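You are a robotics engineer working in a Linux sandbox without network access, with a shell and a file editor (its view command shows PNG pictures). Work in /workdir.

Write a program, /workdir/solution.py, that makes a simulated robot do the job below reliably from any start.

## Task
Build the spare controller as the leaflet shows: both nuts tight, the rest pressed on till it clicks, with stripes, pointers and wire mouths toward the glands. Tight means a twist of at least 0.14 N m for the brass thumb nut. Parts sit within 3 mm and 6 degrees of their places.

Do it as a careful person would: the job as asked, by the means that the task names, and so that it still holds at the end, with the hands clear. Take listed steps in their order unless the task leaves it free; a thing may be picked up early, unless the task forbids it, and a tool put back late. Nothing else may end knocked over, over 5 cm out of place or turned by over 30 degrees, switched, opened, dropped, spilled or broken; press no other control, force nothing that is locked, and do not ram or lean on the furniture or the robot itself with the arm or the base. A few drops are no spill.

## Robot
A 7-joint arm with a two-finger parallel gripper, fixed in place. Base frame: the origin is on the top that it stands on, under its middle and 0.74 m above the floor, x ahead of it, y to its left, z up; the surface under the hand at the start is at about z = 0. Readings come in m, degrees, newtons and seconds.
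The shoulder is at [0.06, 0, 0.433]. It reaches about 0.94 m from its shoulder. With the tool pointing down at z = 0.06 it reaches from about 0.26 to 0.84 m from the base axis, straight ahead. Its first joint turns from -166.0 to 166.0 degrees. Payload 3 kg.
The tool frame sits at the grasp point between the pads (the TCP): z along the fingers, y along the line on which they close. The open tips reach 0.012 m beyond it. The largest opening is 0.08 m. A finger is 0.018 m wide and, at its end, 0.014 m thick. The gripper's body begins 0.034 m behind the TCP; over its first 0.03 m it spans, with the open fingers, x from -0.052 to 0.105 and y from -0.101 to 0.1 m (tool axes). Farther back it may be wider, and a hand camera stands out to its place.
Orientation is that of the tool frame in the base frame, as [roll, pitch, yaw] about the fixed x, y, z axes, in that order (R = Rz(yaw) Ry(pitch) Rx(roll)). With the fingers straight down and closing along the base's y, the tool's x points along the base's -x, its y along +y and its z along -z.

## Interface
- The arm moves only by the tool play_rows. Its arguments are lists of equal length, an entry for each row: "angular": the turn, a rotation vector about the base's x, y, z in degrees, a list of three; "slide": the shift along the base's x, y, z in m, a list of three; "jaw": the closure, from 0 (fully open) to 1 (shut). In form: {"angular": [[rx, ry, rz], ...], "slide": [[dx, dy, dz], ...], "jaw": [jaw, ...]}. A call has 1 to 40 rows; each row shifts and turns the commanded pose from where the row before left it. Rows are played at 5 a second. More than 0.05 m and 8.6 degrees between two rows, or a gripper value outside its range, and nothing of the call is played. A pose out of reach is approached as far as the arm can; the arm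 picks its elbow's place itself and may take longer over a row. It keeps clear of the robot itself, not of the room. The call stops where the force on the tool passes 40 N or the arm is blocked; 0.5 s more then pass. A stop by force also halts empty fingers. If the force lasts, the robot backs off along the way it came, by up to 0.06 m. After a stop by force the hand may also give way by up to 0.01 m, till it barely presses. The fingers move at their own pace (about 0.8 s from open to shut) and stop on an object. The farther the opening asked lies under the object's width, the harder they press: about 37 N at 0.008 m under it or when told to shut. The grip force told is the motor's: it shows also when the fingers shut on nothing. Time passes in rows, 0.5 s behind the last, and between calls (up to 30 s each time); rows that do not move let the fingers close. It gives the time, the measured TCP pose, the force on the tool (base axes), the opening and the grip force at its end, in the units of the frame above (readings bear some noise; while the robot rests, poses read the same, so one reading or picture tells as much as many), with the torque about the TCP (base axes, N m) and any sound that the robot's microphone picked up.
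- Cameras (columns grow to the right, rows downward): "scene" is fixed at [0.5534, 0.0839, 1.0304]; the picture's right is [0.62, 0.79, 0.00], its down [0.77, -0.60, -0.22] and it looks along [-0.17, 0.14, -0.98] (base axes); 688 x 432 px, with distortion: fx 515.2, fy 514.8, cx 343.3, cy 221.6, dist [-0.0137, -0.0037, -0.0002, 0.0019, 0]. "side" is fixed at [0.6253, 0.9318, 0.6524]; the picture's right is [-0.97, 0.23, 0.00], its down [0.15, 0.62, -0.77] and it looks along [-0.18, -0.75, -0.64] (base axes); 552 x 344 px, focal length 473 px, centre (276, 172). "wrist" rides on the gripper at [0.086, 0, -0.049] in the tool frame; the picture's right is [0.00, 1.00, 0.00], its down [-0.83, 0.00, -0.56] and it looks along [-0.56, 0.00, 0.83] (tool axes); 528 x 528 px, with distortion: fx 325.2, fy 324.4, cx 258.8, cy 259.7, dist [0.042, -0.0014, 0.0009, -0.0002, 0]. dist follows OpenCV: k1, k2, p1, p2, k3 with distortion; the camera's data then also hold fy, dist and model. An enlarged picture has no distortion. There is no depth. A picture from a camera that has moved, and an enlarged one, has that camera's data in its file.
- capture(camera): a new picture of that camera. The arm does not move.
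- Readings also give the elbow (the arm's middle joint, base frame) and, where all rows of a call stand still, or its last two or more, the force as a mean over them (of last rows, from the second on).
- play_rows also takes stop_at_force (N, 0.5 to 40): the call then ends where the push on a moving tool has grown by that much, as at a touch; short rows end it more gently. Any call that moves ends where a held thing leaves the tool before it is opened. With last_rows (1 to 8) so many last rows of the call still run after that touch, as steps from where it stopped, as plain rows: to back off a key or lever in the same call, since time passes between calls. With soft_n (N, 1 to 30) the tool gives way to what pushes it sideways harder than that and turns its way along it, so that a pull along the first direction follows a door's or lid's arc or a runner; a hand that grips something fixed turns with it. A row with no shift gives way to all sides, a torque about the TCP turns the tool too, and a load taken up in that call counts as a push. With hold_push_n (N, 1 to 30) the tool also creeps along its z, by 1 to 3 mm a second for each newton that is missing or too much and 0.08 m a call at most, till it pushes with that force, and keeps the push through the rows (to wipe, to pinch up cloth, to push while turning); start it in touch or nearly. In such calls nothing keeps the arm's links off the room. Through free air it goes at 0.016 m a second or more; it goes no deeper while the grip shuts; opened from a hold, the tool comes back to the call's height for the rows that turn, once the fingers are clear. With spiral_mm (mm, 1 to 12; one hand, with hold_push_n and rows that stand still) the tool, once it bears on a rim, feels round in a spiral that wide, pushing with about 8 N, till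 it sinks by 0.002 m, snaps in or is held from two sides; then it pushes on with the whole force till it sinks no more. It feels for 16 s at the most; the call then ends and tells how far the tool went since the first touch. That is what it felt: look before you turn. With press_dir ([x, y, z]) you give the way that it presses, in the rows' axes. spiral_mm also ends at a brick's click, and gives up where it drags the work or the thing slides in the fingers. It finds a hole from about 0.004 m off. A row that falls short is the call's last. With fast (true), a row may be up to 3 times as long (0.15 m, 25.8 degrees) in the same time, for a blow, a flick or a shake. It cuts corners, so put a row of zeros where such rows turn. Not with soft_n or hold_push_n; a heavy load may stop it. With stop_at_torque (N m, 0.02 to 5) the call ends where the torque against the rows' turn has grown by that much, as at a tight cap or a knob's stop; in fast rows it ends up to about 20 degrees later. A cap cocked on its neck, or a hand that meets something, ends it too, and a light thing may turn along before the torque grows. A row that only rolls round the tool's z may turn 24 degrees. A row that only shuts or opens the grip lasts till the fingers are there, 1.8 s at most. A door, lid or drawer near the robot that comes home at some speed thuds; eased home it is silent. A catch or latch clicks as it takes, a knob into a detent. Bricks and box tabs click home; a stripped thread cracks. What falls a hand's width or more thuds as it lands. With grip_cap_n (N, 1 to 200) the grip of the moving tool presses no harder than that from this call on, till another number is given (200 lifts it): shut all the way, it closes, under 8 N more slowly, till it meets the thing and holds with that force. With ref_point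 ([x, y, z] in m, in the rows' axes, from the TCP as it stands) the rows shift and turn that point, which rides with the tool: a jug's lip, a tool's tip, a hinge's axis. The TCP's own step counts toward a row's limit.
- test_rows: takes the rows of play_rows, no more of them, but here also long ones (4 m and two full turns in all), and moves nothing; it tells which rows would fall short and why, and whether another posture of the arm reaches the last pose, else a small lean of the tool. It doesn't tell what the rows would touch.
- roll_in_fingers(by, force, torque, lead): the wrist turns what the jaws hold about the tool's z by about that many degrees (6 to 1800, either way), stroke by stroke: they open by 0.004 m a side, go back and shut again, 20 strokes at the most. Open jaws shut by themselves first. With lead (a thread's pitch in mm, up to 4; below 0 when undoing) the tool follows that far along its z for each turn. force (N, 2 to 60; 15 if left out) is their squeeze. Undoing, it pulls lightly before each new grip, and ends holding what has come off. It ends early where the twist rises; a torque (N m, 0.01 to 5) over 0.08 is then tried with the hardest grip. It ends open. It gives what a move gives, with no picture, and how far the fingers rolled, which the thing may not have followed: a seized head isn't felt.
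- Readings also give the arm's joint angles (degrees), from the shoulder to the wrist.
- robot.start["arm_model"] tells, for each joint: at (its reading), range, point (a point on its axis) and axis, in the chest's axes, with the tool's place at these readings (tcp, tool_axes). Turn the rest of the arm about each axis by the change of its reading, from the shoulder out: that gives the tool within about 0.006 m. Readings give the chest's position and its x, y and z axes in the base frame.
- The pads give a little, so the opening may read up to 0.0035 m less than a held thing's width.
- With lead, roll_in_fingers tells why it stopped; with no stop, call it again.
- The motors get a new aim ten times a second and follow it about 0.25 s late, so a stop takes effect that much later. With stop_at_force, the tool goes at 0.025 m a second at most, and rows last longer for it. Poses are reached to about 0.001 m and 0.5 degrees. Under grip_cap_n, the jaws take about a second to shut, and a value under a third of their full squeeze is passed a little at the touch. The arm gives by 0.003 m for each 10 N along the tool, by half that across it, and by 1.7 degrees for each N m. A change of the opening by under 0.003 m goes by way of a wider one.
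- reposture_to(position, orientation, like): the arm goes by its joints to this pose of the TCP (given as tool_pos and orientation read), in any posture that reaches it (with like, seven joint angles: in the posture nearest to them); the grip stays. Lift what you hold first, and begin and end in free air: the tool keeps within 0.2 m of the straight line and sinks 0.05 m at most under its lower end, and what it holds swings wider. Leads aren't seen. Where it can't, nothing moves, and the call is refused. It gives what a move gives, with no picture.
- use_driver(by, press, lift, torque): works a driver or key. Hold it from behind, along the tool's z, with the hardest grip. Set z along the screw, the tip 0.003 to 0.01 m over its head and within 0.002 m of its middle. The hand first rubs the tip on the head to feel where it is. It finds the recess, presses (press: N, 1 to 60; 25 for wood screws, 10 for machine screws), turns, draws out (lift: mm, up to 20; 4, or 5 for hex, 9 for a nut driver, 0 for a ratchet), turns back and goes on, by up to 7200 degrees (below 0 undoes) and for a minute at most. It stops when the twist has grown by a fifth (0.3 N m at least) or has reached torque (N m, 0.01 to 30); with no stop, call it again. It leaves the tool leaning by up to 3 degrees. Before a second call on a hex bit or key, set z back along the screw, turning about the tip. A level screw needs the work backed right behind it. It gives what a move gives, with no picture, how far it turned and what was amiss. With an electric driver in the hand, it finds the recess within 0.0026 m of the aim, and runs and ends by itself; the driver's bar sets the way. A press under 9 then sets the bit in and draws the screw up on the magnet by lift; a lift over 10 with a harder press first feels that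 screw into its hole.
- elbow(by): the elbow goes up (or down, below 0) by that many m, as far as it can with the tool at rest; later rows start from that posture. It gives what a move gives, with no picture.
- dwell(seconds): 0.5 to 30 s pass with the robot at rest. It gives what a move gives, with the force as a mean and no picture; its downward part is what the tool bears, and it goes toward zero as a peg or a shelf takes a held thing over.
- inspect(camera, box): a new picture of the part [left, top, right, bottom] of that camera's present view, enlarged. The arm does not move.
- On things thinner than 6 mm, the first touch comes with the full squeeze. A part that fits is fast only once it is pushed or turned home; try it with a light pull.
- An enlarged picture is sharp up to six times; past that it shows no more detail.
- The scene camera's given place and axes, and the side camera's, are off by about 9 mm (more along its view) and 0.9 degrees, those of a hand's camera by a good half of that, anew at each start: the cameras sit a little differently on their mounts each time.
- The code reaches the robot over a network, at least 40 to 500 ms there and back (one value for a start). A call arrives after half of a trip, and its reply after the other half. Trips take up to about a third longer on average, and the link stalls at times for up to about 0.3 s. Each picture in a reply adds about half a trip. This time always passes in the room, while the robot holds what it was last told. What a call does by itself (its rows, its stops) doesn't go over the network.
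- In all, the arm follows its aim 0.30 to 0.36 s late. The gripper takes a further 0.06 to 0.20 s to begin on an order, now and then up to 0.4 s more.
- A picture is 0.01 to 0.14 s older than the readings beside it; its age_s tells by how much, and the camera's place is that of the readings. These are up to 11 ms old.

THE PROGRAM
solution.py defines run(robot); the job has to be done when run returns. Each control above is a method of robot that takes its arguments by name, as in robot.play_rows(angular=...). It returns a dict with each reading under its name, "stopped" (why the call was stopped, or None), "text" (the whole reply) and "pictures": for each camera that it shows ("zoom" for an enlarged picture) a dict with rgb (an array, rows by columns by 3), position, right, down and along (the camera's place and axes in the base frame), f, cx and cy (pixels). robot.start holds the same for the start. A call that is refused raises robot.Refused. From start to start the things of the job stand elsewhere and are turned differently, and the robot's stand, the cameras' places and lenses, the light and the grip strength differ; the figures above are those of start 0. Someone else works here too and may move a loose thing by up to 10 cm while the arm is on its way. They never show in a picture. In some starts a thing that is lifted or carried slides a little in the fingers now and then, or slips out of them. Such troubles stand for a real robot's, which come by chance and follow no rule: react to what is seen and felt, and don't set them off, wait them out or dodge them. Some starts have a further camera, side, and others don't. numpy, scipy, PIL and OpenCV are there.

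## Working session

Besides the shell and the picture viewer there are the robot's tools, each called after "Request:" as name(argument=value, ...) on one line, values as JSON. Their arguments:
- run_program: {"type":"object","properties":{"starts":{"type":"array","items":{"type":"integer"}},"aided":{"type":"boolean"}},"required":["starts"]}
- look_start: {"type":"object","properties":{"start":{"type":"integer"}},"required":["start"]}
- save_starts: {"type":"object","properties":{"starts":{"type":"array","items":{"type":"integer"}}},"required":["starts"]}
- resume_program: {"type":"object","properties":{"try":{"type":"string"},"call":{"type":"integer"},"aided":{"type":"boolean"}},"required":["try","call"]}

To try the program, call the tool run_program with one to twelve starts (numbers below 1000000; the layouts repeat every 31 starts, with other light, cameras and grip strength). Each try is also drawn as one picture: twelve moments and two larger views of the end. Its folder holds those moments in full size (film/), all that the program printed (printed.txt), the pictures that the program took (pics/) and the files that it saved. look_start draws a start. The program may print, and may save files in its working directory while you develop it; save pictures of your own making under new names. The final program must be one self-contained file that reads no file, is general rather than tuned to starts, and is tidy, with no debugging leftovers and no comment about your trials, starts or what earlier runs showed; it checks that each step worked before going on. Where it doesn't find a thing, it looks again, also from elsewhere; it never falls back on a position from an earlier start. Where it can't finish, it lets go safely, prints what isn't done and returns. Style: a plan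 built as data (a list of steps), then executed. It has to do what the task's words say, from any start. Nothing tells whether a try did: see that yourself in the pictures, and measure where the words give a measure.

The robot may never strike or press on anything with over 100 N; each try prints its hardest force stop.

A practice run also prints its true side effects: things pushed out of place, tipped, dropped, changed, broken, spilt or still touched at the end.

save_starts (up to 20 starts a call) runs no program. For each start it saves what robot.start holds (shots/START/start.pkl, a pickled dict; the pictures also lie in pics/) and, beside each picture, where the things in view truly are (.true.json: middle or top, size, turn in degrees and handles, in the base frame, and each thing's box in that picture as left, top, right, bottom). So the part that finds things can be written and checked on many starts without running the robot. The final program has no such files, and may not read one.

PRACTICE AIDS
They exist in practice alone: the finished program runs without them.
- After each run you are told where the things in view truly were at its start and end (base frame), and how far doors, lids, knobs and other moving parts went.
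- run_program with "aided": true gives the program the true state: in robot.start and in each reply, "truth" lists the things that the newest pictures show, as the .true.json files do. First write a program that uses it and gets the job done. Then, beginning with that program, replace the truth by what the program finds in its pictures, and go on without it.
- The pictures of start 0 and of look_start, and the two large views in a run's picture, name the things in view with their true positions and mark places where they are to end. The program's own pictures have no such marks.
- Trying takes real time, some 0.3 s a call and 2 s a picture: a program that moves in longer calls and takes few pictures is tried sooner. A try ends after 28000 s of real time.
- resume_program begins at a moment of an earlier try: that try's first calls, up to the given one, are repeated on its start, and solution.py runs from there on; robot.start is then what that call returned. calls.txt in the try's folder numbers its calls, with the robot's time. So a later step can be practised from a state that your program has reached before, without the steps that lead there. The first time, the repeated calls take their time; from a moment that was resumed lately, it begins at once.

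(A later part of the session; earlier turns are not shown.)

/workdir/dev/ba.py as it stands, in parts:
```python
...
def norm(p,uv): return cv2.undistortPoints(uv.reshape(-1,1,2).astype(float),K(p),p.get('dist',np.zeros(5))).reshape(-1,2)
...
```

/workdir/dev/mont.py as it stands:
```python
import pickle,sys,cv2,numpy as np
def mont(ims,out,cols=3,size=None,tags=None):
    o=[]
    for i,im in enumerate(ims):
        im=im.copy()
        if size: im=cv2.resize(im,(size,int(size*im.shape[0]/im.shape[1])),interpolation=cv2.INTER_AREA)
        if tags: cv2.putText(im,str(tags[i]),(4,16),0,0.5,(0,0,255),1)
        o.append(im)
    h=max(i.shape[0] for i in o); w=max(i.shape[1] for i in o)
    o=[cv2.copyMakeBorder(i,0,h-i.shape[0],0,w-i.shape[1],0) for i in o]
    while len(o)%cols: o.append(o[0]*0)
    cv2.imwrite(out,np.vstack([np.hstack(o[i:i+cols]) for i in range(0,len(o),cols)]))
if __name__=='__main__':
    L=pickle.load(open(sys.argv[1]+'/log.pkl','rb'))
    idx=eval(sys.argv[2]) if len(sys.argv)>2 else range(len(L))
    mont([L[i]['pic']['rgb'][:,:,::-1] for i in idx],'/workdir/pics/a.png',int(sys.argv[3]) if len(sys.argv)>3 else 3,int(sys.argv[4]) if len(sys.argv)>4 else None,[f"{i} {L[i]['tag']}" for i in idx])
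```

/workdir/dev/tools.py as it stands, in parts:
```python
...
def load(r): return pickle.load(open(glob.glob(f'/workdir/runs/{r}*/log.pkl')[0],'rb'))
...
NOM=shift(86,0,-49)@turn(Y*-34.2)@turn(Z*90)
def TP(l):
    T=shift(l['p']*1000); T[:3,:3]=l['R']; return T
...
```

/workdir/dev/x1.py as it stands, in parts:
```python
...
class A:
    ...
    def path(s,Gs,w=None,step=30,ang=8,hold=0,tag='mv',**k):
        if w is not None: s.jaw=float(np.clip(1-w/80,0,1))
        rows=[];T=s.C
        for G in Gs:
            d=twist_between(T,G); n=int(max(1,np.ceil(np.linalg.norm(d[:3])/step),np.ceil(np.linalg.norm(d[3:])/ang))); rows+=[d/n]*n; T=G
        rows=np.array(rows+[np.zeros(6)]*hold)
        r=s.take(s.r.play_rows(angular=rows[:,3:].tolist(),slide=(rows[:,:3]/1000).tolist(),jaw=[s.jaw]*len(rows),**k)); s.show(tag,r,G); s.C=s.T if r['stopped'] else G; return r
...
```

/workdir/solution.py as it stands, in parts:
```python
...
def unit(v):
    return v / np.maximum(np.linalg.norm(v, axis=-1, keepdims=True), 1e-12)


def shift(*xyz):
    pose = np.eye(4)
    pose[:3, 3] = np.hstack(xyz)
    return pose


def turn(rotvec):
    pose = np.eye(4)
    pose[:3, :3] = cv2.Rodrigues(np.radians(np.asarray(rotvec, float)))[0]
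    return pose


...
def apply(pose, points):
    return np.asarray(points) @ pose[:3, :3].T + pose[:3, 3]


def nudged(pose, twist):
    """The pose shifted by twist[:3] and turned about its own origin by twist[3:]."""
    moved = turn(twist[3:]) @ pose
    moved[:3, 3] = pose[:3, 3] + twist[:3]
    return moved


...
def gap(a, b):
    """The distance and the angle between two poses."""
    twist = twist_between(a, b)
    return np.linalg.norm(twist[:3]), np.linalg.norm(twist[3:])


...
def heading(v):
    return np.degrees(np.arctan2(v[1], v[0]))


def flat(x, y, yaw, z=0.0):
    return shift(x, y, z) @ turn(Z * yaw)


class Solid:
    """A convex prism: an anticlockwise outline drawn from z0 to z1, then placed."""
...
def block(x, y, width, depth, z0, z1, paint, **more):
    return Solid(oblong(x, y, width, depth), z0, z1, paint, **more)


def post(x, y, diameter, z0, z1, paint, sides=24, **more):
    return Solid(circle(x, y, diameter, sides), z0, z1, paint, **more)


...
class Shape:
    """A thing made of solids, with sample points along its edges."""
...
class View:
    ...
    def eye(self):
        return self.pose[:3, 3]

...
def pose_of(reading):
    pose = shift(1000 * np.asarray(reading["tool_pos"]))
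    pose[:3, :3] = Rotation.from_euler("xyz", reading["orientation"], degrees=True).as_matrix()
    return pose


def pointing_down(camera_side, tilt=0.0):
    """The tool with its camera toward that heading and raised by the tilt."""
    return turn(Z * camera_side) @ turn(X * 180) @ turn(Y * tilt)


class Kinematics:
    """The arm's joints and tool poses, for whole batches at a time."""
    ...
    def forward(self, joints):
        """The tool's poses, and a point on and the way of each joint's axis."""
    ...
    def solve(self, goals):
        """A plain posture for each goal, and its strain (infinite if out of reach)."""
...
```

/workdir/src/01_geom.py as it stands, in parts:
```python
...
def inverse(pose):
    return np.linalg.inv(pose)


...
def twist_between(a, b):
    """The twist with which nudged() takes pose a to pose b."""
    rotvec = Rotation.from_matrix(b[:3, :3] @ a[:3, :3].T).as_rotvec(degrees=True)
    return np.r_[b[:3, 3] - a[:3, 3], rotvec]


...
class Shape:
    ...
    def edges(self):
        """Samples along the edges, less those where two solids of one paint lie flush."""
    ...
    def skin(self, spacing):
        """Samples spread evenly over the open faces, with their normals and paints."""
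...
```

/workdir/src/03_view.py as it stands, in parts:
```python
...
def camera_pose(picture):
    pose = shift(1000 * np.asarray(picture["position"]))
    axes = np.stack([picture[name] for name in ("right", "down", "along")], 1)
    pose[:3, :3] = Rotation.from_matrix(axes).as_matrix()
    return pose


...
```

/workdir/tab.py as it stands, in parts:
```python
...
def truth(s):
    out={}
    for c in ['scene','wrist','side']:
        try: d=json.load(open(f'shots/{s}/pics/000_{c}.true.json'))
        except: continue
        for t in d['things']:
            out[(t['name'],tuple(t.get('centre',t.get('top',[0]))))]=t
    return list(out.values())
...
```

View /workdir/start0/pics/000_scene.png

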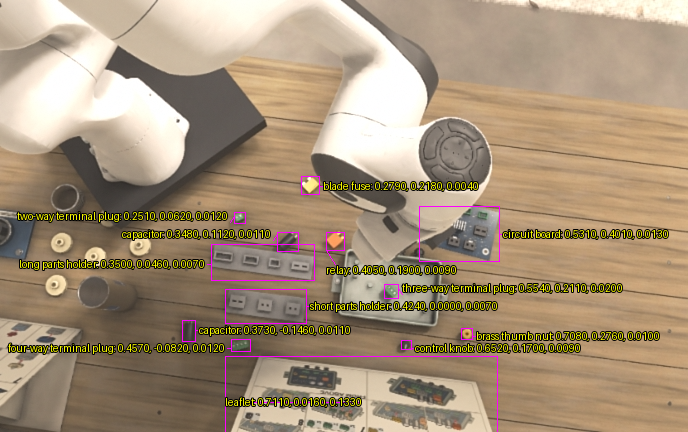

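```bash
cd /workdir; cat tab.py; cat dev/x1.py; cat mk; ls runs shots/3 shots/3/pics; python -c "
import json
t=json.load(open('shots/3/pics/000_scene.true.json'))
print(json.dumps(t)[:3000])
"
```

```text
import json,glob,pickle
def truth(s):
    out={}
    for c in ['scene','wrist','side']:
        try: d=json.load(open(f'shots/{s}/pics/000_{c}.true.json'))
        except: continue
        for t in d['things']:
            out[(t['name'],tuple(t.get('centre',t.get('top',[0]))))]=t
    return list(out.values())
if __name__=='__main__':
  for s in range(31):
    T=truth(s)
    print('==',s, end=' ')
    print(' | '.join(f"{t['name'].replace(' terminal plug','').replace('control ','').replace('brass thumb ','').replace('capacitor','cap').replace('blade ','').replace(' parts holder','').replace('circuit ','')} {int(t['centre'][0]*1000)},{int(t['centre'][1]*1000)},{int(t['centre'][2]*1000)} y{int(t['yaw'])} t{t['tilt']}" for t in T))
import pickle,time
np.set_printoptions(precision=2,suppress=True,linewidth=200)
DOWN=turn(Y*180)
class Kin:
    def __init__(s,m):
        s.q0=np.array(m['at']); s.lo,s.hi=np.array(m['range']).T
        s.pt=np.array(m['point'])*1000+[0,0,433]; s.ax=unit(np.array(m['axis']))
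        s.T=shift(np.array(m['tcp'])*1000+[0,0,433]); s.T[:3,:3]=Rotation.from_matrix(np.array(m['tool_axes']).T).as_matrix()
    def fk(s,q):
        T=np.eye(4);P=[];Ax=[]
        for i in range(7):
            P.append(apply(T,s.pt[i]));Ax.append(T[:3,:3]@s.ax[i])
            T=T@shift(s.pt[i])@turn(s.ax[i]*(q[i]-s.q0[i]))@shift(-s.pt[i])
        return T@s.T,np.array(P),np.array(Ax)
    def ik(s,G):
        best=None
        for q7 in (-160,-45,70):
          q=np.array([heading(G[:3,3]),20,0,120,0,45,q7],float)
          for it in range(60):
            T,P,Ax=s.fk(q); e=twist_between(T,G)*([.001]*3+[.3/57.3]*3)
            J=np.vstack([np.cross(Ax,T[:3,3]-P).T/1000,0.3*Ax.T]); Ji=J.T@np.linalg.inv(J@J.T+1e-4*np.eye(6))
            g=np.zeros(7);g[2]=-0.3*np.radians(q[2]); dq=Ji@e+(np.eye(7)-Ji@J)@g
            q=np.clip(q+np.degrees(dq)*min(1,0.4/max(1e-9,abs(dq).max())),s.lo+3,s.hi-3)
          c=np.linalg.norm(e)*1000+abs(q[2])*0.01+abs(q[4])*0.01
          if best is None or c<best[0]: best=(c,q)
        return best[1]
AM={'at': [30.2, 3.24, 0.91, 134.49, -0.08, 42.27, 31.18], 'range': [[-164.0, 164.0], [-99.0, 99.0], [-164.0, 164.0], [6.0, 174.0], [-164.0, 164.0], [-33.0, 179.0], [-209.0, 119.0]], 'point': [[0.06, 0.0, 0.0], [0.06, 0.0, 0.0], [0.0755, 0.009, 0.3155], [0.146, 0.0515, 0.3109], [0.4193, 0.2167, 0.0822], [0.4193, 0.2167, 0.0822], [0.4946, 0.2622, -0.0248]], 'axis': [[0.0, 0.0, 1.0], [-0.503, 0.8643, 0.0], [0.0489, 0.0285, 0.9984], [-0.5166, 0.8562, 0.0009], [0.5755, 0.348, -0.74], [-0.5175, 0.8557, 0.0], [0.0, 0.0, -1.0]], 'tcp': [0.4946, 0.2622, -0.1248], 'tool_axes': [[-1.0, 0.0003, 0.0], [0.0003, 1.0, 0.0], [0.0, 0.0, -1.0]]}
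class A:
    def __init__(s,robot):
        s.r=robot; s.take(robot.start); s.jaw=1-robot.start['gripper_width']/0.08; s.C=s.T; s.log=[]; s.k=Kin(AM)
    def take(s,r):
        if 'tool_pos' in r:
            s.last=r; s.T=shift(np.array(r['tool_pos'])*1000); s.T[:3,:3]=Rotation.from_euler('xyz',r['orientation'],degrees=True).as_matrix()
        return r
    def show(s,tag,r,G=None):
        extra=[l for l in r['text'].split('\n') if l.split(':')[0] not in('t','tool_pos','orientation','contact_force','ft_torque','gripper_width','grasp_force','joint angles','elbow','chest position','chest axes','stops so far',"joints allow a turn about the tool's z of")]
        print(tag,r['t'],s.T[:3,3],'' if G is None else twist_between(G,s.T).round(1),'F',r['contact_force'],r['ft_torque'],'w',r['gripper_width'],r['grasp_force'],extra or '')
    def path(s,Gs,w=None,step=30,ang=8,hold=0,tag='mv',**k):
        if w is not None: s.jaw=float(np.clip(1-w/80,0,1))
        rows=[];T=s.C
        for G in Gs:
            d=twist_between(T,G); n=int(max(1,np.ceil(np.linalg.norm(d[:3])/step),np.ceil(np.linalg.norm(d[3:])/ang))); rows+=[d/n]*n; T=G
        rows=np.array(rows+[np.zeros(6)]*hold)
        r=s.take(s.r.play_rows(angular=rows[:,3:].tolist(),slide=(rows[:,:3]/1000).tolist(),jaw=[s.jaw]*len(rows),**k)); s.show(tag,r,G); s.C=s.T if r['stopped'] else G; return r
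    def move(s,G,**k): return s.path([G],**k)
    def by(s,*d,**k): return s.path([shift(*d)@s.C],**k)
    def grip(s,w,n=1,**k):
        s.jaw=float(np.clip(1-w/80,0,1)); r=s.take(s.r.play_rows(angular=[[0,0,0]]*n,slide=[[0,0,0]]*n,jaw=[s.jaw]*n,**k)); s.show('grip',r); return r
    def go(s,G):
        q=s.k.ik(G); r=s.take(s.r.reposture_to(position=(G[:3,3]/1000).tolist(),orientation=Rotation.from_matrix(G[:3,:3]).as_euler('xyz',degrees=True).tolist(),like=q.tolist())); s.show('go',r,G); s.C=G
    def pic(s,tag,box=None,camera='wrist'):
        r=s.r.capture(camera=camera) if box is None else s.r.inspect(camera=camera,box=box)
        p=list(r['pictures'].values())[0]
        s.log.append(dict(tag=tag,pic=p,p=s.T[:3,3]/1000,R=s.T[:3,:3].copy(),w=s.last['gripper_width'],truth=r.get('truth')))
        pickle.dump(s.log,open('log.pkl','wb'))
        for t in r.get('truth') or []:
            if 'centre' in t and np.linalg.norm(np.array(t['centre'])*1000-s.T[:3,3])<35: print('   ',tag,t['name'],apply(inverse(s.T),np.array(t['centre'])*1000),t['centre'],t['yaw'],t['tilt'])
    def hand(s,tag): s.pic(tag,[160,290,360,490])
    def side(s,tag,half=45):
        c=s.r.start['pictures']['side'] if 'side' in s.r.start['pictures'] else None
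        P=np.array([0.6253, 0.9318, 0.6524])*1000; R=np.array([[-0.9727,0.2322,0],[0.149,0.624,-0.767],[-0.1781,-0.7461,-0.6416]])
        d=R@(s.T[:3,3]-P); u=276+472.6*d[0]/d[2]; v=172+472.6*d[1]/d[2]; h=472.6*half/d[2]
        s.pic(tag,[int(u-h),int(v-h),int(u+h),int(v+h)],'side')
CASE=flat(548.05,215.68,-134.92)
def at(x,y,z,yaw,tilt=0): return flat(x,y,yaw,z)@turn(Y*tilt)@DOWN
#!/bin/sh
cat src/01_geom.py dev/x1.py - > solution.py
runs:
003_start11
004_start50
005_start0
006_start0
007_start0
008_start0
009_start0
010_start0
011_start0
012_start0
013_start0
014_start0
015_start0
016_start0
017_start31
017_start32
017_start33
017_start34

shots/3:
pics
start.pkl

shots/3/pics:
000_scene.json
000_scene.png
000_scene.true.json
000_side.json
000_side.png
000_side.true.json
000_wrist.json
000_wrist.png
000_wrist.true.json
{"time_s": 0.0, "things": [{"name": "circuit board", "centre": [0.155, 0.387, 0.013], "size": [0.166, 0.104, 0.026], "yaw": -179.0, "tilt": 0, "foot_top_z": [0.0, 0.026], "box": [179, 130, 281, 195]}, {"name": "capacitor", "centre": [0.28, 0.248, 0.011], "size": [0.022, 0.022, 0.041], "yaw": -15.0, "tilt": 90, "foot_top_z": [-0.003, 0.024], "box": [270, 230, 289, 255]}, {"name": "capacitor", "centre": [0.412, 0.384, 0.019], "size": [0.022, 0.022, 0.041], "yaw": -96.0, "tilt": 90, "foot_top_z": [0.003, 0.034], "box": [357, 177, 381, 193]}, {"name": "relay", "centre": [0.653, 0.463, 0.012], "size": [0.024, 0.018, 0.032], "yaw": -157.0, "tilt": 90, "foot_top_z": [0.0, 0.024], "box": [499, 163, 520, 179]}, {"name": "blade fuse", "centre": [0.637, 0.198, 0.004], "size": [0.029, 0.009, 0.029], "yaw": 112.0, "tilt": 89, "foot_top_z": [-0.001, 0.009], "box": [473, 302, 494, 322]}, {"name": "two-way terminal plug", "centre": [0.389, 0.343, 0.02], "size": [0.016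, 0.014, 0.024], "yaw": 91.0, "tilt": 0, "foot_top_z": [0.008, 0.033], "box": [347, 195, 357, 209]}, {"name": "three-way terminal plug", "centre": [0.522, 0.289, 0.012], "size": [0.024, 0.014, 0.024], "yaw": 152.0, "tilt": 0, "foot_top_z": [0.0, 0.025], "box": [414, 238, 430, 255]}, {"name": "four-way terminal plug", "centre": [0.384, 0.149, 0.012], "size": [0.031, 0.014, 0.024], "yaw": -41.0, "tilt": 0, "foot_top_z": [0.0, 0.025], "box": [317, 299, 335, 320]}, {"name": "control knob", "centre": [0.509, 0.223, 0.009], "size": [0.016, 0.015, 0.017], "yaw": -155.0, "tilt": 0, "foot_top_z": [0.0, 0.017], "box": [403, 276, 414, 289]}, {"name": "control knob", "centre": [0.395, 0.456, 0.009], "size": [0.016, 0.015, 0.017], "yaw": -146.0, "tilt": 0, "foot_top_z": [0.0, 0.017], "box": [362, 144, 372, 157]}, {"name": "brass thumb nut", "centre": [0.329, 0.461, 0.01], "size": [0.019, 0.019, 0.019], "yaw": 92.0, "tilt": 0, "foot_top_z": [0.0, 0.019], "box": [327, 135, 337, 147]}, {"name": "brass thumb nut", "centre": [0.462, 0.149, 0.01], "size": [0.019, 0.019, 0.019], "yaw": -55.0, "tilt": 0, "foot_top_z": [0.0, 0.019], "box": [367, 313, 379, 326]}, {"name": "leaflet", "centre": [0.489, 0.589, 0.133], "size": [0.42, 0.193, 0.265], "yaw": -2.0, "tilt": 0, "foot_top_z": [0.0, 0.265], "box": [308, -3, 596, 166]}, {"name": "short parts holder", "centre": [0.601, 0.43, 0.007], "size": [0.156, 0.048, 0.014], "yaw": -11.0, "tilt": 0, "foot_top_z": [0.0, 0.014], "box": [431, 159, 522, 211]}]}
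```

```bash
cd /workdir; df -h . | tail -1; ls runs/017_start33 runs/017_start33/pics | head -40; cat runs/017_start33/pics/*wrist.json | tail -c 900; echo; ls runs/016_start0/pics | head -5; cat $(ls runs/016_start0/pics/*zoom*.json | head -1); echo; python - <<'E'
import sys; sys.path.insert(0,'dev')
from tools import *
for r in ('017_start31','017_start33'):
    L=load(r)
    for l in L[:5]: print(twist_between(NOM,inverse(TP(l))@camera_pose(l['pic'])))
print({k:(v if k!='rgb' else v.shape) for k,v in L[1]['pic'].items()})
from tab import truth
import collections
C=collections.defaultdict(list)
for s in range(31):
    for t in truth(s):
        C[t['name']].append(t['tilt'])
for k,v in C.items(): print(k,sorted(collections.Counter(v).items()))
E
```

```text
/dev/vda        252G  1.8G   80G   3% /
runs/017_start33:
calls.txt
film
film.png
log.pkl
pics
printed.txt
solution.py

runs/017_start33/pics:
000_scene.json
000_scene.png
000_side.json
000_side.png
000_wrist.json
000_wrist.png
004_wrist.json
004_wrist.png
006_wrist.json
006_wrist.png
008_wrist.json
008_wrist.png
011_wrist.json
011_wrist.png
013_wrist.json
013_wrist.png
015_wrist.json
015_wrist.png
-0.0014, 0.0009, -0.0002, 0], "model": "radial", "age_s": 0.028}{"position": [0.365, 0.2482, 0.4809], "right": [-0.8154, -0.5489, -0.1839], "down": [-0.558, 0.8298, -0.0023], "along": [0.1539, 0.1008, -0.983], "f": 325.2, "cx": 258.8, "cy": 259.7, "fy": 324.4, "dist": [0.042, -0.0014, 0.0009, -0.0002, 0], "model": "radial", "age_s": 0.047}{"position": [0.2261, 0.3791, 0.4805], "right": [-0.5027, -0.8441, -0.1861], "down": [-0.8589, 0.5122, -0.0033], "along": [0.0981, 0.1582, -0.9826], "f": 325.2, "cx": 258.8, "cy": 259.7, "fy": 324.4, "dist": [0.042, -0.0014, 0.0009, -0.0002, 0], "model": "radial", "age_s": 0.023}{"position":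 [0.0447, 0.4395, 0.4808], "right": [-0.1033, -0.9773, -0.1852], "down": [-0.9943, 0.1064, -0.0065], "along": [0.026, 0.1835, -0.9827], "f": 325.2, "cx": 258.8, "cy": 259.7, "fy": 324.4, "dist": [0.042, -0.0014, 0.0009, -0.0002, 0], "model": "radial", "age_s": 0.032}
000_scene.json
000_scene.png
000_side.json
000_side.png
000_wrist.json
{"position": [0.3762, 0.2287, 0.1418], "right": [0.1077, -0.9942, 0.0002], "down": [-0.8218, -0.0889, 0.5628], "along": [-0.5596, -0.0609, -0.8266], "f": 862.3, "cx": 260.7, "cy": -75.8, "age_s": 0.04}
[-0.6   0.2  -0.4  -0.02  0.04 -0.05]
[-0.14  0.24 -0.66  0.06  0.07 -0.09]
[ 0.3   0.06 -0.41 -0.04 -0.07 -0.01]
[ 0.22 -0.48 -0.38 -0.04 -0.01 -0.08]
[ 0.36 -0.29  0.1   0.2  -0.08  0.1 ]
[-0.1   0.8  -0.6  -0.05 -0.15  0.  ]
[-0.05  0.4  -0.65 -0.04 -0.08  0.12]
[ 0.04  0.16 -0.62  0.07 -0.11  0.14]
[ 0.23 -0.01 -0.44  0.13 -0.11  0.1 ]
[ 0.28 -0.51 -0.8   0.1  -0.01  0.1 ]
{'position': array([ 0.33, -0.29,  0.48]), 'right': array([-0.75,  0.64, -0.19]), 'down': array([0.65, 0.76, 0.  ]), 'along': array([ 0.14, -0.12, -0.98]), 'f': 325.2, 'cx': 258.8, 'cy': 259.7, 'fy': 324.4, 'dist': array([ 0.04, -0.  ,  0.  , -0.  ,  0.  ]), 'model': 'radial', 'age_s': 0.03, 'rgb': (528, 528, 3)}
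circuit board [(0, 31)]
capacitor [(4, 1), (10, 1), (90, 60)]
relay [(11, 1), (13, 2), (55, 1), (64, 1), (90, 26)]
blade fuse [(0, 1), (3, 1), (70, 1), (73, 1), (87, 1), (89, 24), (95, 1), (97, 1)]
two-way terminal plug [(0, 30), (90, 1)]
three-way terminal plug [(0, 29), (90, 1), (99, 1)]
four-way terminal plug [(0, 30), (19, 1)]
control knob [(0, 62)]
brass thumb nut [(0, 62)]
leaflet [(0, 13)]
long parts holder [(0, 16)]
short parts holder [(0, 15)]
impeller [(0, 3)]
pump casing [(0, 2)]
```

```bash
cd /workdir; python - <<'E'
import sys; sys.path.insert(0,'dev')
from tools import *
M=np.load('dev/M0t.npy')
for r in ('005','006','007'):
    L=load(r)
    D=np.array([twist_between(NOM,inverse(TP(l))@camera_pose(l['pic'])) for l in L if np.linalg.norm(l['pic']['position']-l['p'])<.2])
    print(r,len(L),D.mean(0),D.std(0))
L=load('005')
print([l['tag'] for l in L])
for l in L[:14]: print(l['tag'],twist_between(NOM,inverse(TP(l))@camera_pose(l['pic'])))
E
sed -n 1,30p runs/017_start33/calls.txt
```

```text
005 19 [ 0.42  0.21 -0.46 -0.01  0.01 -0.01] [0.27 0.29 0.23 0.03 0.03 0.04]
006 12 [ 0.46  0.08 -0.52  0.05  0.01 -0.02] [0.34 0.43 0.22 0.05 0.04 0.03]
007 25 [ 0.38 -0.   -0.48 -0.01 -0.01  0.01] [0.35 0.38 0.2  0.03 0.04 0.04]
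['board', 'boardz', 'board', 'cap', 'cap', 'relay', 'relay', 'fuse', 'fuse', 'p2', 'p2', 'p3', 'p3', 'knob', 'knob', 'nut', 'nut', 'case', 'holders']
board [ 0.89 -0.04 -0.06  0.   -0.03 -0.05]
boardz [ 0.91 -0.14  0.17 -0.02 -0.04 -0.05]
board [ 0.51  0.17 -0.4   0.    0.02 -0.01]
cap [ 0.34 -0.21 -0.55  0.03  0.03  0.01]
cap [ 0.08  0.58 -0.5  -0.05 -0.02  0.04]
relay [ 0.49 -0.15 -0.55  0.    0.04  0.01]
relay [-0.15  0.51 -0.75 -0.03  0.03  0.1 ]
fuse [ 0.36  0.11 -0.6   0.06  0.    0.01]
fuse [ 0.34  0.04 -0.45  0.02  0.06 -0.05]
p2 [ 0.51  0.15 -0.4   0.03  0.03  0.04]
p2 [ 0.61  0.31 -0.25  0.01 -0.02  0.02]
p3 [ 0.41  0.22 -0.76 -0.05 -0.02 -0.05]
p3 [ 0.62 -0.11 -0.28 -0.03 -0.01 -0.08]
knob [ 0.45 -0.1  -0.76  0.05  0.   -0.03]
1 1.8 s play_rows
2 5.5 s reposture_to
3 5.8 s capture
4 7.8 s reposture_to
5 8.0 s capture
6 10.0 s reposture_to
7 10.2 s capture
8 12.4 s reposture_to
9 12.6 s capture
10 14.6 s reposture_to
11 14.8 s capture
12 16.7 s reposture_to
13 17.0 s capture
```

```bash
cd /workdir; cat > src/04_world.py <<'E'


# ---------------------------------------------------------------- the hand and the room

TIP = 12.3  # how far the fingers reach beyond the TCP
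SIDEWAYS = np.eye(4)[:, [1, 2, 0, 3]]  # draws an outline in y and z along x
FINGER = Shape([block(0, 7, 18, 14, -6, TIP, "any"),
                Solid([(0, -36), (26, -36), (26, -23), (14, -6), (0, -6)], -10.5, 10.5, "any", SIDEWAYS)], 4)
PALM = Shape([block(0, 0, 48, 202, -50, -34, "any"), block(0, 0, 64, 204, -110, -46, "any"),
              block(-42, 0, 24, 30, -86, -48, "any"), post(0, 0, 110, -240, -110, "any", 8),
              Solid([(60, -72), (98, -47), (115, -70), (80, -100), (30, -100)][::-1], -25, 25, "any", FRONT)], 14)
PLATE = Shape([block(5, 30, 310, 360, 0, 100, "any")])


def hull_points(shape):
    return np.r_[shape.corners, shape.edges.points, shape.skin(1.3 * shape.spacing).points]


FINGER_POINTS, PALM_POINTS = hull_points(FINGER), hull_points(PALM)


def finger_points(opening):
    one = FINGER_POINTS + Y * opening / 2
    return np.r_[one, one * (1, -1, 1)]


def carried(poses, points):
    """The points under each pose of a batch."""
    poses = np.asarray(poses, np.float32)
    return np.asarray(points, np.float32) @ poses[:, :3, :3].transpose(0, 2, 1) + poses[:, None, :3, 3]


class Terrain:
    """The heights of placed shapes over the table, in cells of 1 mm."""

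    CORNER, CELLS = np.array([-400, -1100]), (2200, 1550)

    def __init__(self, placed, ground=None):
        self.heights = np.zeros(self.CELLS, np.float32)
        outlines = [apply(pose, solid.corners) for shape, pose in placed for solid in shape.solids]
        for corners in sorted(outlines, key=lambda corners: corners[:, 2].max()):
            hull = cv2.convexHull(np.round(16 * (corners[:, :2] - self.CORNER)).astype(np.int32))
            cv2.fillConvexPoly(self.heights, hull, float(corners[:, 2].max()), shift=4)
        if ground is not None:
            self.heights = np.maximum(self.heights, ground)

    @functools.lru_cache(16)
    def grown(self, margin):
        form = cv2.MORPH_ELLIPSE if margin < 7 else cv2.MORPH_RECT
        heights = cv2.dilate(self.heights, cv2.getStructuringElement(form, (2 * margin + 1,) * 2))
        return np.where(heights > 0, heights + margin, np.float32(0.8 if margin < 7 else margin))

    def depth(self, points, margin):
        """How deep each set of points comes within that margin of anything; 0 if it stays clear."""
        cells = np.clip((points[..., :2] - self.CORNER + 0.5).astype(int), 0, np.array(self.CELLS[::-1]) - 1)
        return np.maximum(0, (self.grown(margin)[cells[..., 1], cells[..., 0]] - points[..., 2]).max(-1))
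E
cat > src/06_arm.py <<'E'


# ---------------------------------------------------------------- moving

class Trouble(Exception):
    """A step went otherwise than planned."""


class Arm:
    """The robot's controls, in mm and poses."""

    TUCKED = np.array([0, 0, 0, 130, 0, 40, 0])  # a posture high over the middle of the table
    TUCKS = np.array([0, 1, 1, 1, 1, 1, 0])

    def __init__(self, robot):
        self.robot, self.kinematics = robot, Kinematics(robot.start)
        self.note(robot.start)
        self.aim, self.jaw = self.pose, 0.0
        self.mount = inverse(self.pose) @ camera_pose(robot.start["pictures"]["wrist"])

    def note(self, reply):
        self.reply, self.pose = reply, pose_of(reply)
        self.joints = np.asarray(reply["joint angles"], float)
        self.opening = 1000 * reply["gripper_width"]
        return reply

    def play(self, twists, **options):
        """Play rows; tell whether they ran to their end."""
        twists = np.asarray(twists, float)
        for rows in np.array_split(twists, np.ceil(len(twists) / 40)):
            reply = self.note(self.robot.play_rows(angular=rows[:, 3:].tolist(), slide=(rows[:, :3] / 1000).tolist(),
                                                   jaw=[self.jaw] * len(rows), **options))
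            if reply["stopped"]:
                self.aim = self.pose
                return False
            for row in rows:
                self.aim = nudged(self.aim, row)
        return True

    def glide(self, *goals, step=45.0, bend=8.0, **options):
        """Move straight through the goals, by that many mm and degrees a row at most."""
        twists = []
        for start, goal in zip((self.aim, *goals), goals):
            distance, turned = gap(start, goal)
            count = int(np.ceil(max(distance / step, turned / bend, 1)))
            twists += [twist_between(start, goal) / count] * count
        return self.play(twists, **options)

    def postures(self, corners):
        """Closely spaced joint angles along a path through these."""
        legs = [np.linspace(a, b, 2 + int(np.abs(b - a).max() / 2))[1:] for a, b in zip(corners, corners[1:])]
        return np.concatenate([[corners[0]], *legs])

    def sweep(self, corners):
        """The tool's poses, about a row apart, along a path through these postures."""
        poses = self.kinematics.forward(self.postures(corners))[0]
        turns = Rotation.from_matrix(poses[1:, :3, :3] @ poses[:-1, :3, :3].transpose(0, 2, 1)).magnitude()
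        rows = np.maximum(np.linalg.norm(np.diff(poses[:, :3, 3], axis=0), axis=1) / 30, np.degrees(turns) / 5.5)
        return poses[np.r_[False, np.diff(np.floor(np.r_[0, np.cumsum(rows)])) > 0]]

    def routes(self, joints):
        """Ways to a posture, from the direct one to the one with the arm tucked up at both ends."""
        for out, back in sorted(itertools.product((0, 0.2, 0.45, 0.7, 1), repeat=2), key=sum):
            ends = ((self.joints, out), (joints, back))
            over = [end + share * self.TUCKS * (self.TUCKED - end) for end, share in ends]
            yield out + back, self.sweep([self.joints, *over, joints])

    def reposture(self, goal, joints):
        angles = Rotation.from_matrix(goal[:3, :3]).as_euler("xyz", degrees=True)
        try:
            reply = self.robot.reposture_to(position=(goal[:3, 3] / 1000).tolist(), orientation=angles.tolist(),
                                            like=joints.tolist())
        except self.robot.Refused:
            return False
        self.note(reply)
        self.aim = self.pose if reply["stopped"] else goal
        return not reply["stopped"]
E
cat > dev/c2.py <<'E'
import pickle
def sights(mount,pixels=((0,-.45),(0,.05),(.45,-.3),(-.45,-.3))):
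    out=[]
    for side in range(0,360,30):
        for tilt in (-20,0,20):
            for u,v in pixels:
                tool=pointing_down(side,tilt); out.append((tool,(tool@mount)[:3,:3]@unit(np.array([u,v,1]))))
    return np.array([o[0] for o in out]),np.array([o[1] for o in out])
def run(robot):
    arm=Arm(robot); log=[]; M=arm.mount; K=arm.kinematics; truth={}; placed=[(PLATE,np.eye(4))]
    ter=Terrain(placed,np.float32(125)); pts=np.r_[PALM_POINTS,finger_points(80)]
    def go(G,j):
        for cost,poses in arm.routes(j):
            if not len(poses) or ter.depth(carried(poses,pts),10).max()==0: break
        t=arm.reply['t']; ok=arm.glide(*poses,G); d=np.abs(arm.joints-j).max()
        if not ok or d>20: print('go',cost,len(poses),round(arm.reply['t']-t,1),arm.reply['stopped'],np.round(j),np.round(arm.joints)); print(arm.reposture(G,j))
        return d
    def pic(tag,box=None):
        c=robot.capture(camera='wrist') if box is None else robot.inspect(camera='wrist',box=box); p=list(c['pictures'].values())[0]
        for t in c.get('truth') or []:
            if 'centre' in t: truth[t['name'],tuple(np.round(t['centre'],2))]=t
        log.append(dict(tag=tag,pic=p,tool=arm.pose,truth=c.get('truth'),t=arm.reply['t']))
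    hs=np.arange(-87.5,88,25)[::1 if heading(arm.pose[:3,3])<0 else -1]; D=[]
    for h in hs:
        along=unit(np.array([90.,0,-480])); side=1 if hs[0]>0 else -1
        if abs(h)>80: side=np.sign(h)
        elif abs(h)<15 or True: side=np.sign(h)
        down=-Y*side; right=unit(np.cross(down,along)); cam=shift(440,0,480); cam[:3,:3]=np.c_[right,np.cross(along,right),along]
        G=turn(Z*h)@cam@inverse(M); j,st=K.solve([G]); D.append(go(G,j[0])); pic('survey')
    L=[t for t in truth.values() if t['name']=='leaflet']; L=min(L,key=lambda t:np.linalg.norm(t['centre']))
    LP=flat(*np.array(L['centre'][:2])*1000,L['yaw']); 
    if LP[:3,1]@LP[:3,3]<0: LP=LP@turn(Z*180)
    LP=LP@shift(0,-96.5,0)
    placed.append((Shape([block(0,60,420,120,0,270,'any'),block(0,690,3000,1000,0,900,'any')]),LP)); ter=Terrain(placed,np.float32(125))
    tools,rays=sights(M)
    def study(tag,target,dist,field,n,spin=0):
        G=tools.copy(); G[:,:3,3]=target-rays*dist-tools[:,:3,:3]@M[:3,3]; J,st=K.solve(G)
        st=st+(ter.depth(carried(G,pts),10)>0)*1e3; seen=[]
        for k in range(n):
            off=np.degrees(np.arccos(-rays[:,2])); c=st+np.abs(J-arm.joints).max(1)/60+np.abs(off-35)/10
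            for i in seen: c=c+np.maximum(0,58-np.degrees(np.arccos(np.clip(rays@rays[i],-1,1))))/6+spin*np.maximum(0,tools[:,:3,0]@tools[i,:3,0])
            i=c.argmin()
            if c[i]>500: print('no look',tag); return
            seen.append(i); D.append(go(G[i],J[i])); cam=inverse(arm.pose@M); p=apply(cam,target); u=259+325*p[:2]/p[2]; h=325*field/2/p[2]; u=np.clip(u,h,527-h)
            pic(tag,[int(x) for x in (*(u-h),*(u+h))])
    things=list(truth.values())
    study('case',apply(LP,[0,-138,15]),300,270,4,3)
    for i,t in enumerate(sorted(things,key=lambda t:heading(t['centre']))):
        if any(w in t['name'] for w in ('capac','relay','fuse','plug','knob','nut')): study(f"{i} {t['name']}",np.array(t['centre'])*1000,250,130,3)
        elif 'board' in t['name']: study('board',np.array(t['centre'])*1000,300,230,3)
    print(len(log),arm.reply['t'],np.round(np.percentile(D,[50,90,100])))
    pickle.dump(dict(log=log,things=things,mount=M,start={k:v for k,v in robot.start.items() if k!='pictures'}),open('log.pkl','wb'))
E
cat src/01* src/03* src/04* src/05* src/06* > /tmp/a.py; (cat src/01* src/02* src/03* src/04* src/05* src/06*; cat dev/c2.py) > solution.py; python -c "
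import solution as s
print(len(s.FINGER_POINTS),len(s.PALM_POINTS), s.PALM.solids[-1].normals, s.PALM.solids[-1].offsets, s.FINGER.solids[1].corners.min(0), s.FINGER.solids[1].corners.max(0), s.FINGER.distance(s.np.array([[0,5,-20.]])), s.PALM.distance(s.np.array([[90,0,-70.]])))
import pickle; st=pickle.load(open('shots/3/start.pkl','rb')); K=s.Kinematics(st); print(K.forward(s.np.array([s.Arm.TUCKED],float))[0])
"
```

```text
301 829 [[ 0.00000000e+00  0.00000000e+00 -1.00000000e+00]
 [ 6.50791373e-01  0.00000000e+00 -7.59256602e-01]
 [ 8.04176141e-01  0.00000000e+00  5.94391061e-01]
 [-5.49616501e-01  0.00000000e+00  8.35417082e-01]
 [-6.82318250e-01  0.00000000e+00  7.31055268e-01]
 [-0.00000000e+00  1.00000000e+00  0.00000000e+00]
 [ 0.00000000e+00 -1.00000000e+00  1.18423789e-16]] [100.         127.98897011  50.87288199 -93.12702001 -93.57507434
  25.          25.        ] [-10.5   0.  -36. ] [10.5 26.  -6. ] [-5.] [-14.81766088]
[[[-9.84826764e-01  1.56130489e-04  1.73540259e-01  6.12227542e+02]
  [ 1.60881351e-04  9.99999987e-01  1.33097243e-05 -7.42328803e-02]
  [-1.73540255e-01  4.10271640e-05 -9.84826776e-01  3.76796634e+02]
  [ 0.00000000e+00  0.00000000e+00  0.00000000e+00  1.00000000e+00]]]
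```

```bash
cd /workdir; python -c "
import solution as s, numpy as np
import pickle; st=pickle.load(open('shots/3/start.pkl','rb')); K=s.Kinematics(st)
for r,z in ((480,330),(450,350),(500,300),(370,60),(830,60)):
  print(K.solve([s.shift(r,0,z)@s.pointing_down(180)]))
"
```

```text
(array([[ 8.15261938e-03, -1.31601170e+01,  1.14987821e-04,
         1.49790629e+02, -3.85135841e-03,  4.33632093e+01,
         1.95257743e-03]]), array([4.85422623e-05]))
(array([[ 8.15879548e-03, -2.08869659e+01,  1.80574838e-04,
         1.53734665e+02, -4.12449021e-03,  4.71460219e+01,
         2.26522903e-03]]), array([5.4856411e-05]))
(array([[ 8.16839280e-03, -6.12457717e+00,  5.50245530e-05,
         1.47595323e+02, -3.56510802e-03,  3.85229758e+01,
         1.67448364e-03]]), array([4.23635389e-05]))
(array([[ 7.66710127e-03,  3.14572753e+01,  8.80023618e-04,
         1.62601308e+02, -4.53817429e-03, -1.40648620e+01,
         3.02641349e-03]]), array([0.55020342]))
(array([[ 6.83757887e-03,  7.51754850e+01,  4.75215589e-07,
         5.21257070e+01,  4.32904969e-06,  5.26925293e+01,
        -3.08164527e-04]]), array([7.18613316e-08]))
```

```bash
cd /workdir; sed -i 's/TUCKED = np.array(\[0, 0, 0, 130, 0, 40, 0\])/TUCKED = np.array([0, -17, 0, 152, 0, 45, 0])/' src/06_arm.py; (cat src/01* src/02* src/03* src/04* src/05* src/06*; cat dev/c2.py) > solution.py
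```

```text
(no output)
```

Request:
run_program(starts=[62,63], aided=true)

```text
start 62: the program ran to its end; ended at 261 s after 117 calls; force stops 0; side effects: none; picture: runs/018_start62/film.png
truly, at the start (base frame, m): circuit board middle [0.531, 0.401, 0.013], turned -143.0 degrees; capacitor middle [0.374, -0.145, 0.011], turned 51.0 degrees; capacitor middle [0.348, 0.112, 0.011], turned 8.0 degrees; relay middle [0.405, 0.19, 0.009], turned -177.0 degrees; blade fuse middle [0.279, 0.219, 0.004], turned 96.0 degrees; two-way terminal plug middle [0.251, 0.062, 0.012], turned 76.0 degrees; three-way terminal plug middle [0.554, 0.211, 0.02], turned 6.0 degrees; four-way terminal plug middle [0.457, -0.082, 0.012], turned 66.0 degrees; control knob middle [0.421, 0.335, 0.009], turned -123.0 degrees; control knob middle [0.652, 0.171, 0.009], turned 37.0 degrees; brass thumb nut middle [0.445, 0.286, 0.01], turned 143.0 degrees; brass thumb nut middle [0.708, 0.276, 0.01], turned -28.0 degrees
truly, at the end (base frame, m): circuit board middle [0.531, 0.401, 0.013], turned -143.0 degrees; capacitor middle [0.374, -0.145, 0.011], turned 51.0 degrees; capacitor middle [0.348, 0.112, 0.011], turned 8.0 degrees; relay middle [0.405, 0.19, 0.009], turned -177.0 degrees; blade fuse middle [0.279, 0.219, 0.004], turned 96.0 degrees; two-way terminal plug middle [0.251, 0.062, 0.012], turned 76.0 degrees; three-way terminal plug middle [0.554, 0.211, 0.02], turned 6.0 degrees; four-way terminal plug middle [0.457, -0.082, 0.012], turned 66.0 degrees; control knob middle [0.421, 0.335, 0.009], turned -123.0 degrees; control knob middle [0.644, 0.208, 0.009], turned 129.0 degrees; brass thumb nut middle [0.445, 0.286, 0.01], turned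 143.0 degrees; brass thumb nut middle [0.708, 0.276, 0.01], turned -28.0 degrees; long parts holder middle [0.35, 0.046, 0.007], turned -135.0 degrees; short parts holder middle [0.424, 0.0, 0.007], turned -135.0 degrees
go 0 6 2.4 None [ -4. -22.  -1. 150.  41.  61.  45.] [ 25. -25. -29. 151.  30.  54.  54.]
True
go 0 6 2.4 None [-53. -18.   1. 147. -44.  56. -50.] [-29. -19. -22. 146. -50.  62. -45.]
True
go 0 9 3.2 None [-114.    3.   -0.  157.   -0.   20. -114.] [ -72.    4.  -40.  157.    8.   20. -119.]
True
go 0 27 6.6 None [-106.   15.   -0.  150.   -0.   15.   44.] [-69.  19. -30. 148.  32.  18.  21.]
True
go 0 33 7.8 None [ -21.   18.    1.  137.   18.   43. -156.] [ -77.   30.   53.  137.  -18.   42. -130.]
True
go 0 10 3.3 None [  21.    1.    0.  163.   30.   32. -157.] [  -3.    1.   24.  163.   29.   32. -156.]
True
go 0 22 5.6 None [ 41.   2.   0. 164.   7.  33.   5.] [ 12.   3.  28. 164.   4.  33.   6.]
True
go 0 6 2.5 None [ 21.   9.  -0. 154.  -0.  17.  81.] [ 42.  10. -19. 154.  11.  16.  74.]
True
go 0 8 3.0 None [ 29.  21.  -0. 137.  -0.  23.  59.] [ 66.  25. -33. 135.  31.  27.  37.]
True
go 0 27 6.6 None [ 13.  60.   2.  64.  22.  53. -90.] [ -1.  63.  24.  65.  -2.  51. -79.]
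True
go 0 11 3.5 None [  46.   14.   -0.  144.   -7.   42. -188.] [  20.   15.   25.  143.  -17.   44. -181.]
True
go 0 17 4.8 None [ 49.  16.  -0. 144.  -0.  21. -11.] [ 71.  17. -20. 143.  16.  22. -23.]
True
go 0 27 6.6 None [ 56.  32.  -3. 111. -31.  29.  81.] [ 80.  35. -26. 112.  -6.  25.  64.]
True
go 0 16 4.4 None [  39.   14.    1.  146.   36.   33. -143.] [ -14.   22.   48.  147.    3.   27. -120.]
True
51 261.1 [12. 29. 56.]

start 63: the program ran to its end; ended at 281 s after 119 calls; force stops 0; side effects: none; picture: runs/018_start63/film.png
truly, at the start (base frame, m): circuit board middle [0.683, 0.418, 0.013], turned -136.0 degrees; capacitor middle [0.325, -0.162, 0.011], turned 156.0 degrees; capacitor middle [0.211, 0.14, 0.011], turned 162.0 degrees; relay middle [0.402, 0.328, 0.009], turned 72.0 degrees; blade fuse middle [0.321, 0.136, 0.004], turned 90.0 degrees; two-way terminal plug middle [0.362, 0.24, 0.012], turned 147.0 degrees; three-way terminal plug middle [0.491, 0.213, 0.02], turned 40.0 degrees; four-way terminal plug middle [0.308, 0.311, 0.012], turned -9.0 degrees; control knob middle [0.5, 0.44, 0.009], turned 131.0 degrees; control knob middle [0.776, 0.296, 0.009], turned 142.0 degrees; brass thumb nut middle [0.695, 0.287, 0.01], turned -106.0 degrees; brass thumb nut middle [0.399, 0.199, 0.01], turned -126.0 degrees
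truly, at the end (base frame, m): circuit board middle [0.683, 0.418, 0.013], turned -136.0 degrees; capacitor middle [0.325, -0.162, 0.011], turned 156.0 degrees; capacitor middle [0.211, 0.14, 0.011], turned 162.0 degrees; relay middle [0.402, 0.328, 0.009], turned 72.0 degrees; blade fuse middle [0.321, 0.136, 0.004], turned 90.0 degrees; two-way terminal plug middle [0.362, 0.24, 0.012], turned 147.0 degrees; three-way terminal plug middle [0.491, 0.213, 0.02], turned 40.0 degrees; four-way terminal plug middle [0.308, 0.311, 0.012], turned -9.0 degrees; control knob middle [0.5, 0.44, 0.009], turned 131.0 degrees; control knob middle [0.776, 0.296, 0.009], turned 142.0 degrees; brass thumb nut middle [0.695, 0.287, 0.01], turned -106.0 degrees; brass thumb nut middle [0.399, 0.199, 0.01], turned -126.0 degrees; long parts holder middle [0.35, 0.046, 0.007], turned -135.0 degrees
go 0 6 2.9 None [ 25. -21.  -1. 150.  43.  58.  48.] [ 50. -23. -25. 150.  33.  53.  55.]
True
go 0 6 2.9 None [-25. -21.   1. 150. -43.  58. -48.] [ -3. -22. -20. 149. -50.  64. -43.]
True
go 0 6 3.1 None [-80. -14.   1. 143. -44.  55. -50.] [-51. -15. -26. 142. -51.  60. -46.]
True
go 0 9 3.6 None [-114.    3.   -0.  157.   -0.   20. -114.] [ -86.    4.  -26.  157.    5.   20. -117.]
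True
go 0 27 7.2 None [-106.   15.   -0.  150.   -0.   15.   44.] [-69.  19. -30. 148.  33.  18.  20.]
True
go 1.7 27 7.4 None [-33.   9.  -0. 154.  -0.  17.  87.] [-71.  12.  33. 153. -22.  18. 103.]
True
go 0 27 7.1 None [-36.   9.  -0. 155.  -0.  17. -66.] [-58.  10.  19. 154. -11.  17. -58.]
True
go 0 27 7.1 None [  18.   67.    0.   53.    0.   61. -102.] [  7.  68.  21.  53. -22.  62. -94.]
True
go 0 22 6.0 None [  50.    4.   -0.  161.   -6.   35. -185.] [  22.    4.   26.  161.  -10.   35. -182.]
True
go 0 17 5.1 None [ 38.  12.  -0. 147.  -0.  21. -22.] [ 69.  14. -28. 146.  17.  22. -34.]
True
go 0 33 8.3 None [  34.   23.    1.  128.   15.   47. -157.] [   7.   26.   28.  128.   -1.   46. -146.]
True
go 0 11 4.0 None [ 29.  10.  -0. 158.  -0.  11. -91.] [  50.   11.  -18.  158.   16.   12. -103.]
True
go 0 16 5.1 None [  53.    8.   -0.  156.   -0.   16. -157.] [  26.    8.   24.  156.  -12.   16. -148.]
True
go 0 22 6.0 None [  60.   19.   -1.  135.  -14.   44. -199.] [  22.   24.   36.  134.  -32.   50. -186.]
True
go 0 22 6.1 None [ 48.  26.   6. 136.   4.  -2. -11.] [ 73.  28. -12. 130.  60.   5. -56.]
True
go 0 22 6.1 None [  65.   18.    0.  135.    2.   47. -177.] [  30.   22.   33.  134.  -15.   48. -165.]
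True
51 280.4 [13. 31. 56.]
```

```bash
cd /workdir; cat dev/mont.py; cat > dev/v1.py <<'E'
import sys; sys.path.insert(0,'dev')
from tools import *
D=load(sys.argv[1]); L=D['log']
ims=[l['pic']['rgb'][:,:,::-1] for l in L]
def grid(ims,n,s):
    ims=[cv2.resize(i,(s,s),interpolation=cv2.INTER_AREA) for i in ims]; ims+=[ims[0]*0]*(-len(ims)%n)
    return np.vstack([np.hstack(ims[i:i+n]) for i in range(0,len(ims),n)])
cv2.imwrite('/tmp/a.png',grid(ims[:12],4,380)); cv2.imwrite('/tmp/b.png',grid(ims[12:],9,175))
print([l['pic']['rgb'].shape for l in L[7:14]])
E
python dev/v1.py 018_start63
```

```text
import pickle,sys,cv2,numpy as np
def mont(ims,out,cols=3,size=None,tags=None):
    o=[]
    for i,im in enumerate(ims):
        im=im.copy()
        if size: im=cv2.resize(im,(size,int(size*im.shape[0]/im.shape[1])),interpolation=cv2.INTER_AREA)
        if tags: cv2.putText(im,str(tags[i]),(4,16),0,0.5,(0,0,255),1)
        o.append(im)
    h=max(i.shape[0] for i in o); w=max(i.shape[1] for i in o)
    o=[cv2.copyMakeBorder(i,0,h-i.shape[0],0,w-i.shape[1],0) for i in o]
    while len(o)%cols: o.append(o[0]*0)
    cv2.imwrite(out,np.vstack([np.hstack(o[i:i+cols]) for i in range(0,len(o),cols)]))
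if __name__=='__main__':
    L=pickle.load(open(sys.argv[1]+'/log.pkl','rb'))
    idx=eval(sys.argv[2]) if len(sys.argv)>2 else range(len(L))
    mont([L[i]['pic']['rgb'][:,:,::-1] for i in idx],'/workdir/pics/a.png',int(sys.argv[3]) if len(sys.argv)>3 else 3,int(sys.argv[4]) if len(sys.argv)>4 else None,[f"{i} {L[i]['tag']}" for i in idx])
[(528, 528, 3), (528, 528, 3), (528, 528, 3), (528, 528, 3), (528, 528, 3), (528, 528, 3), (528, 528, 3)]
```

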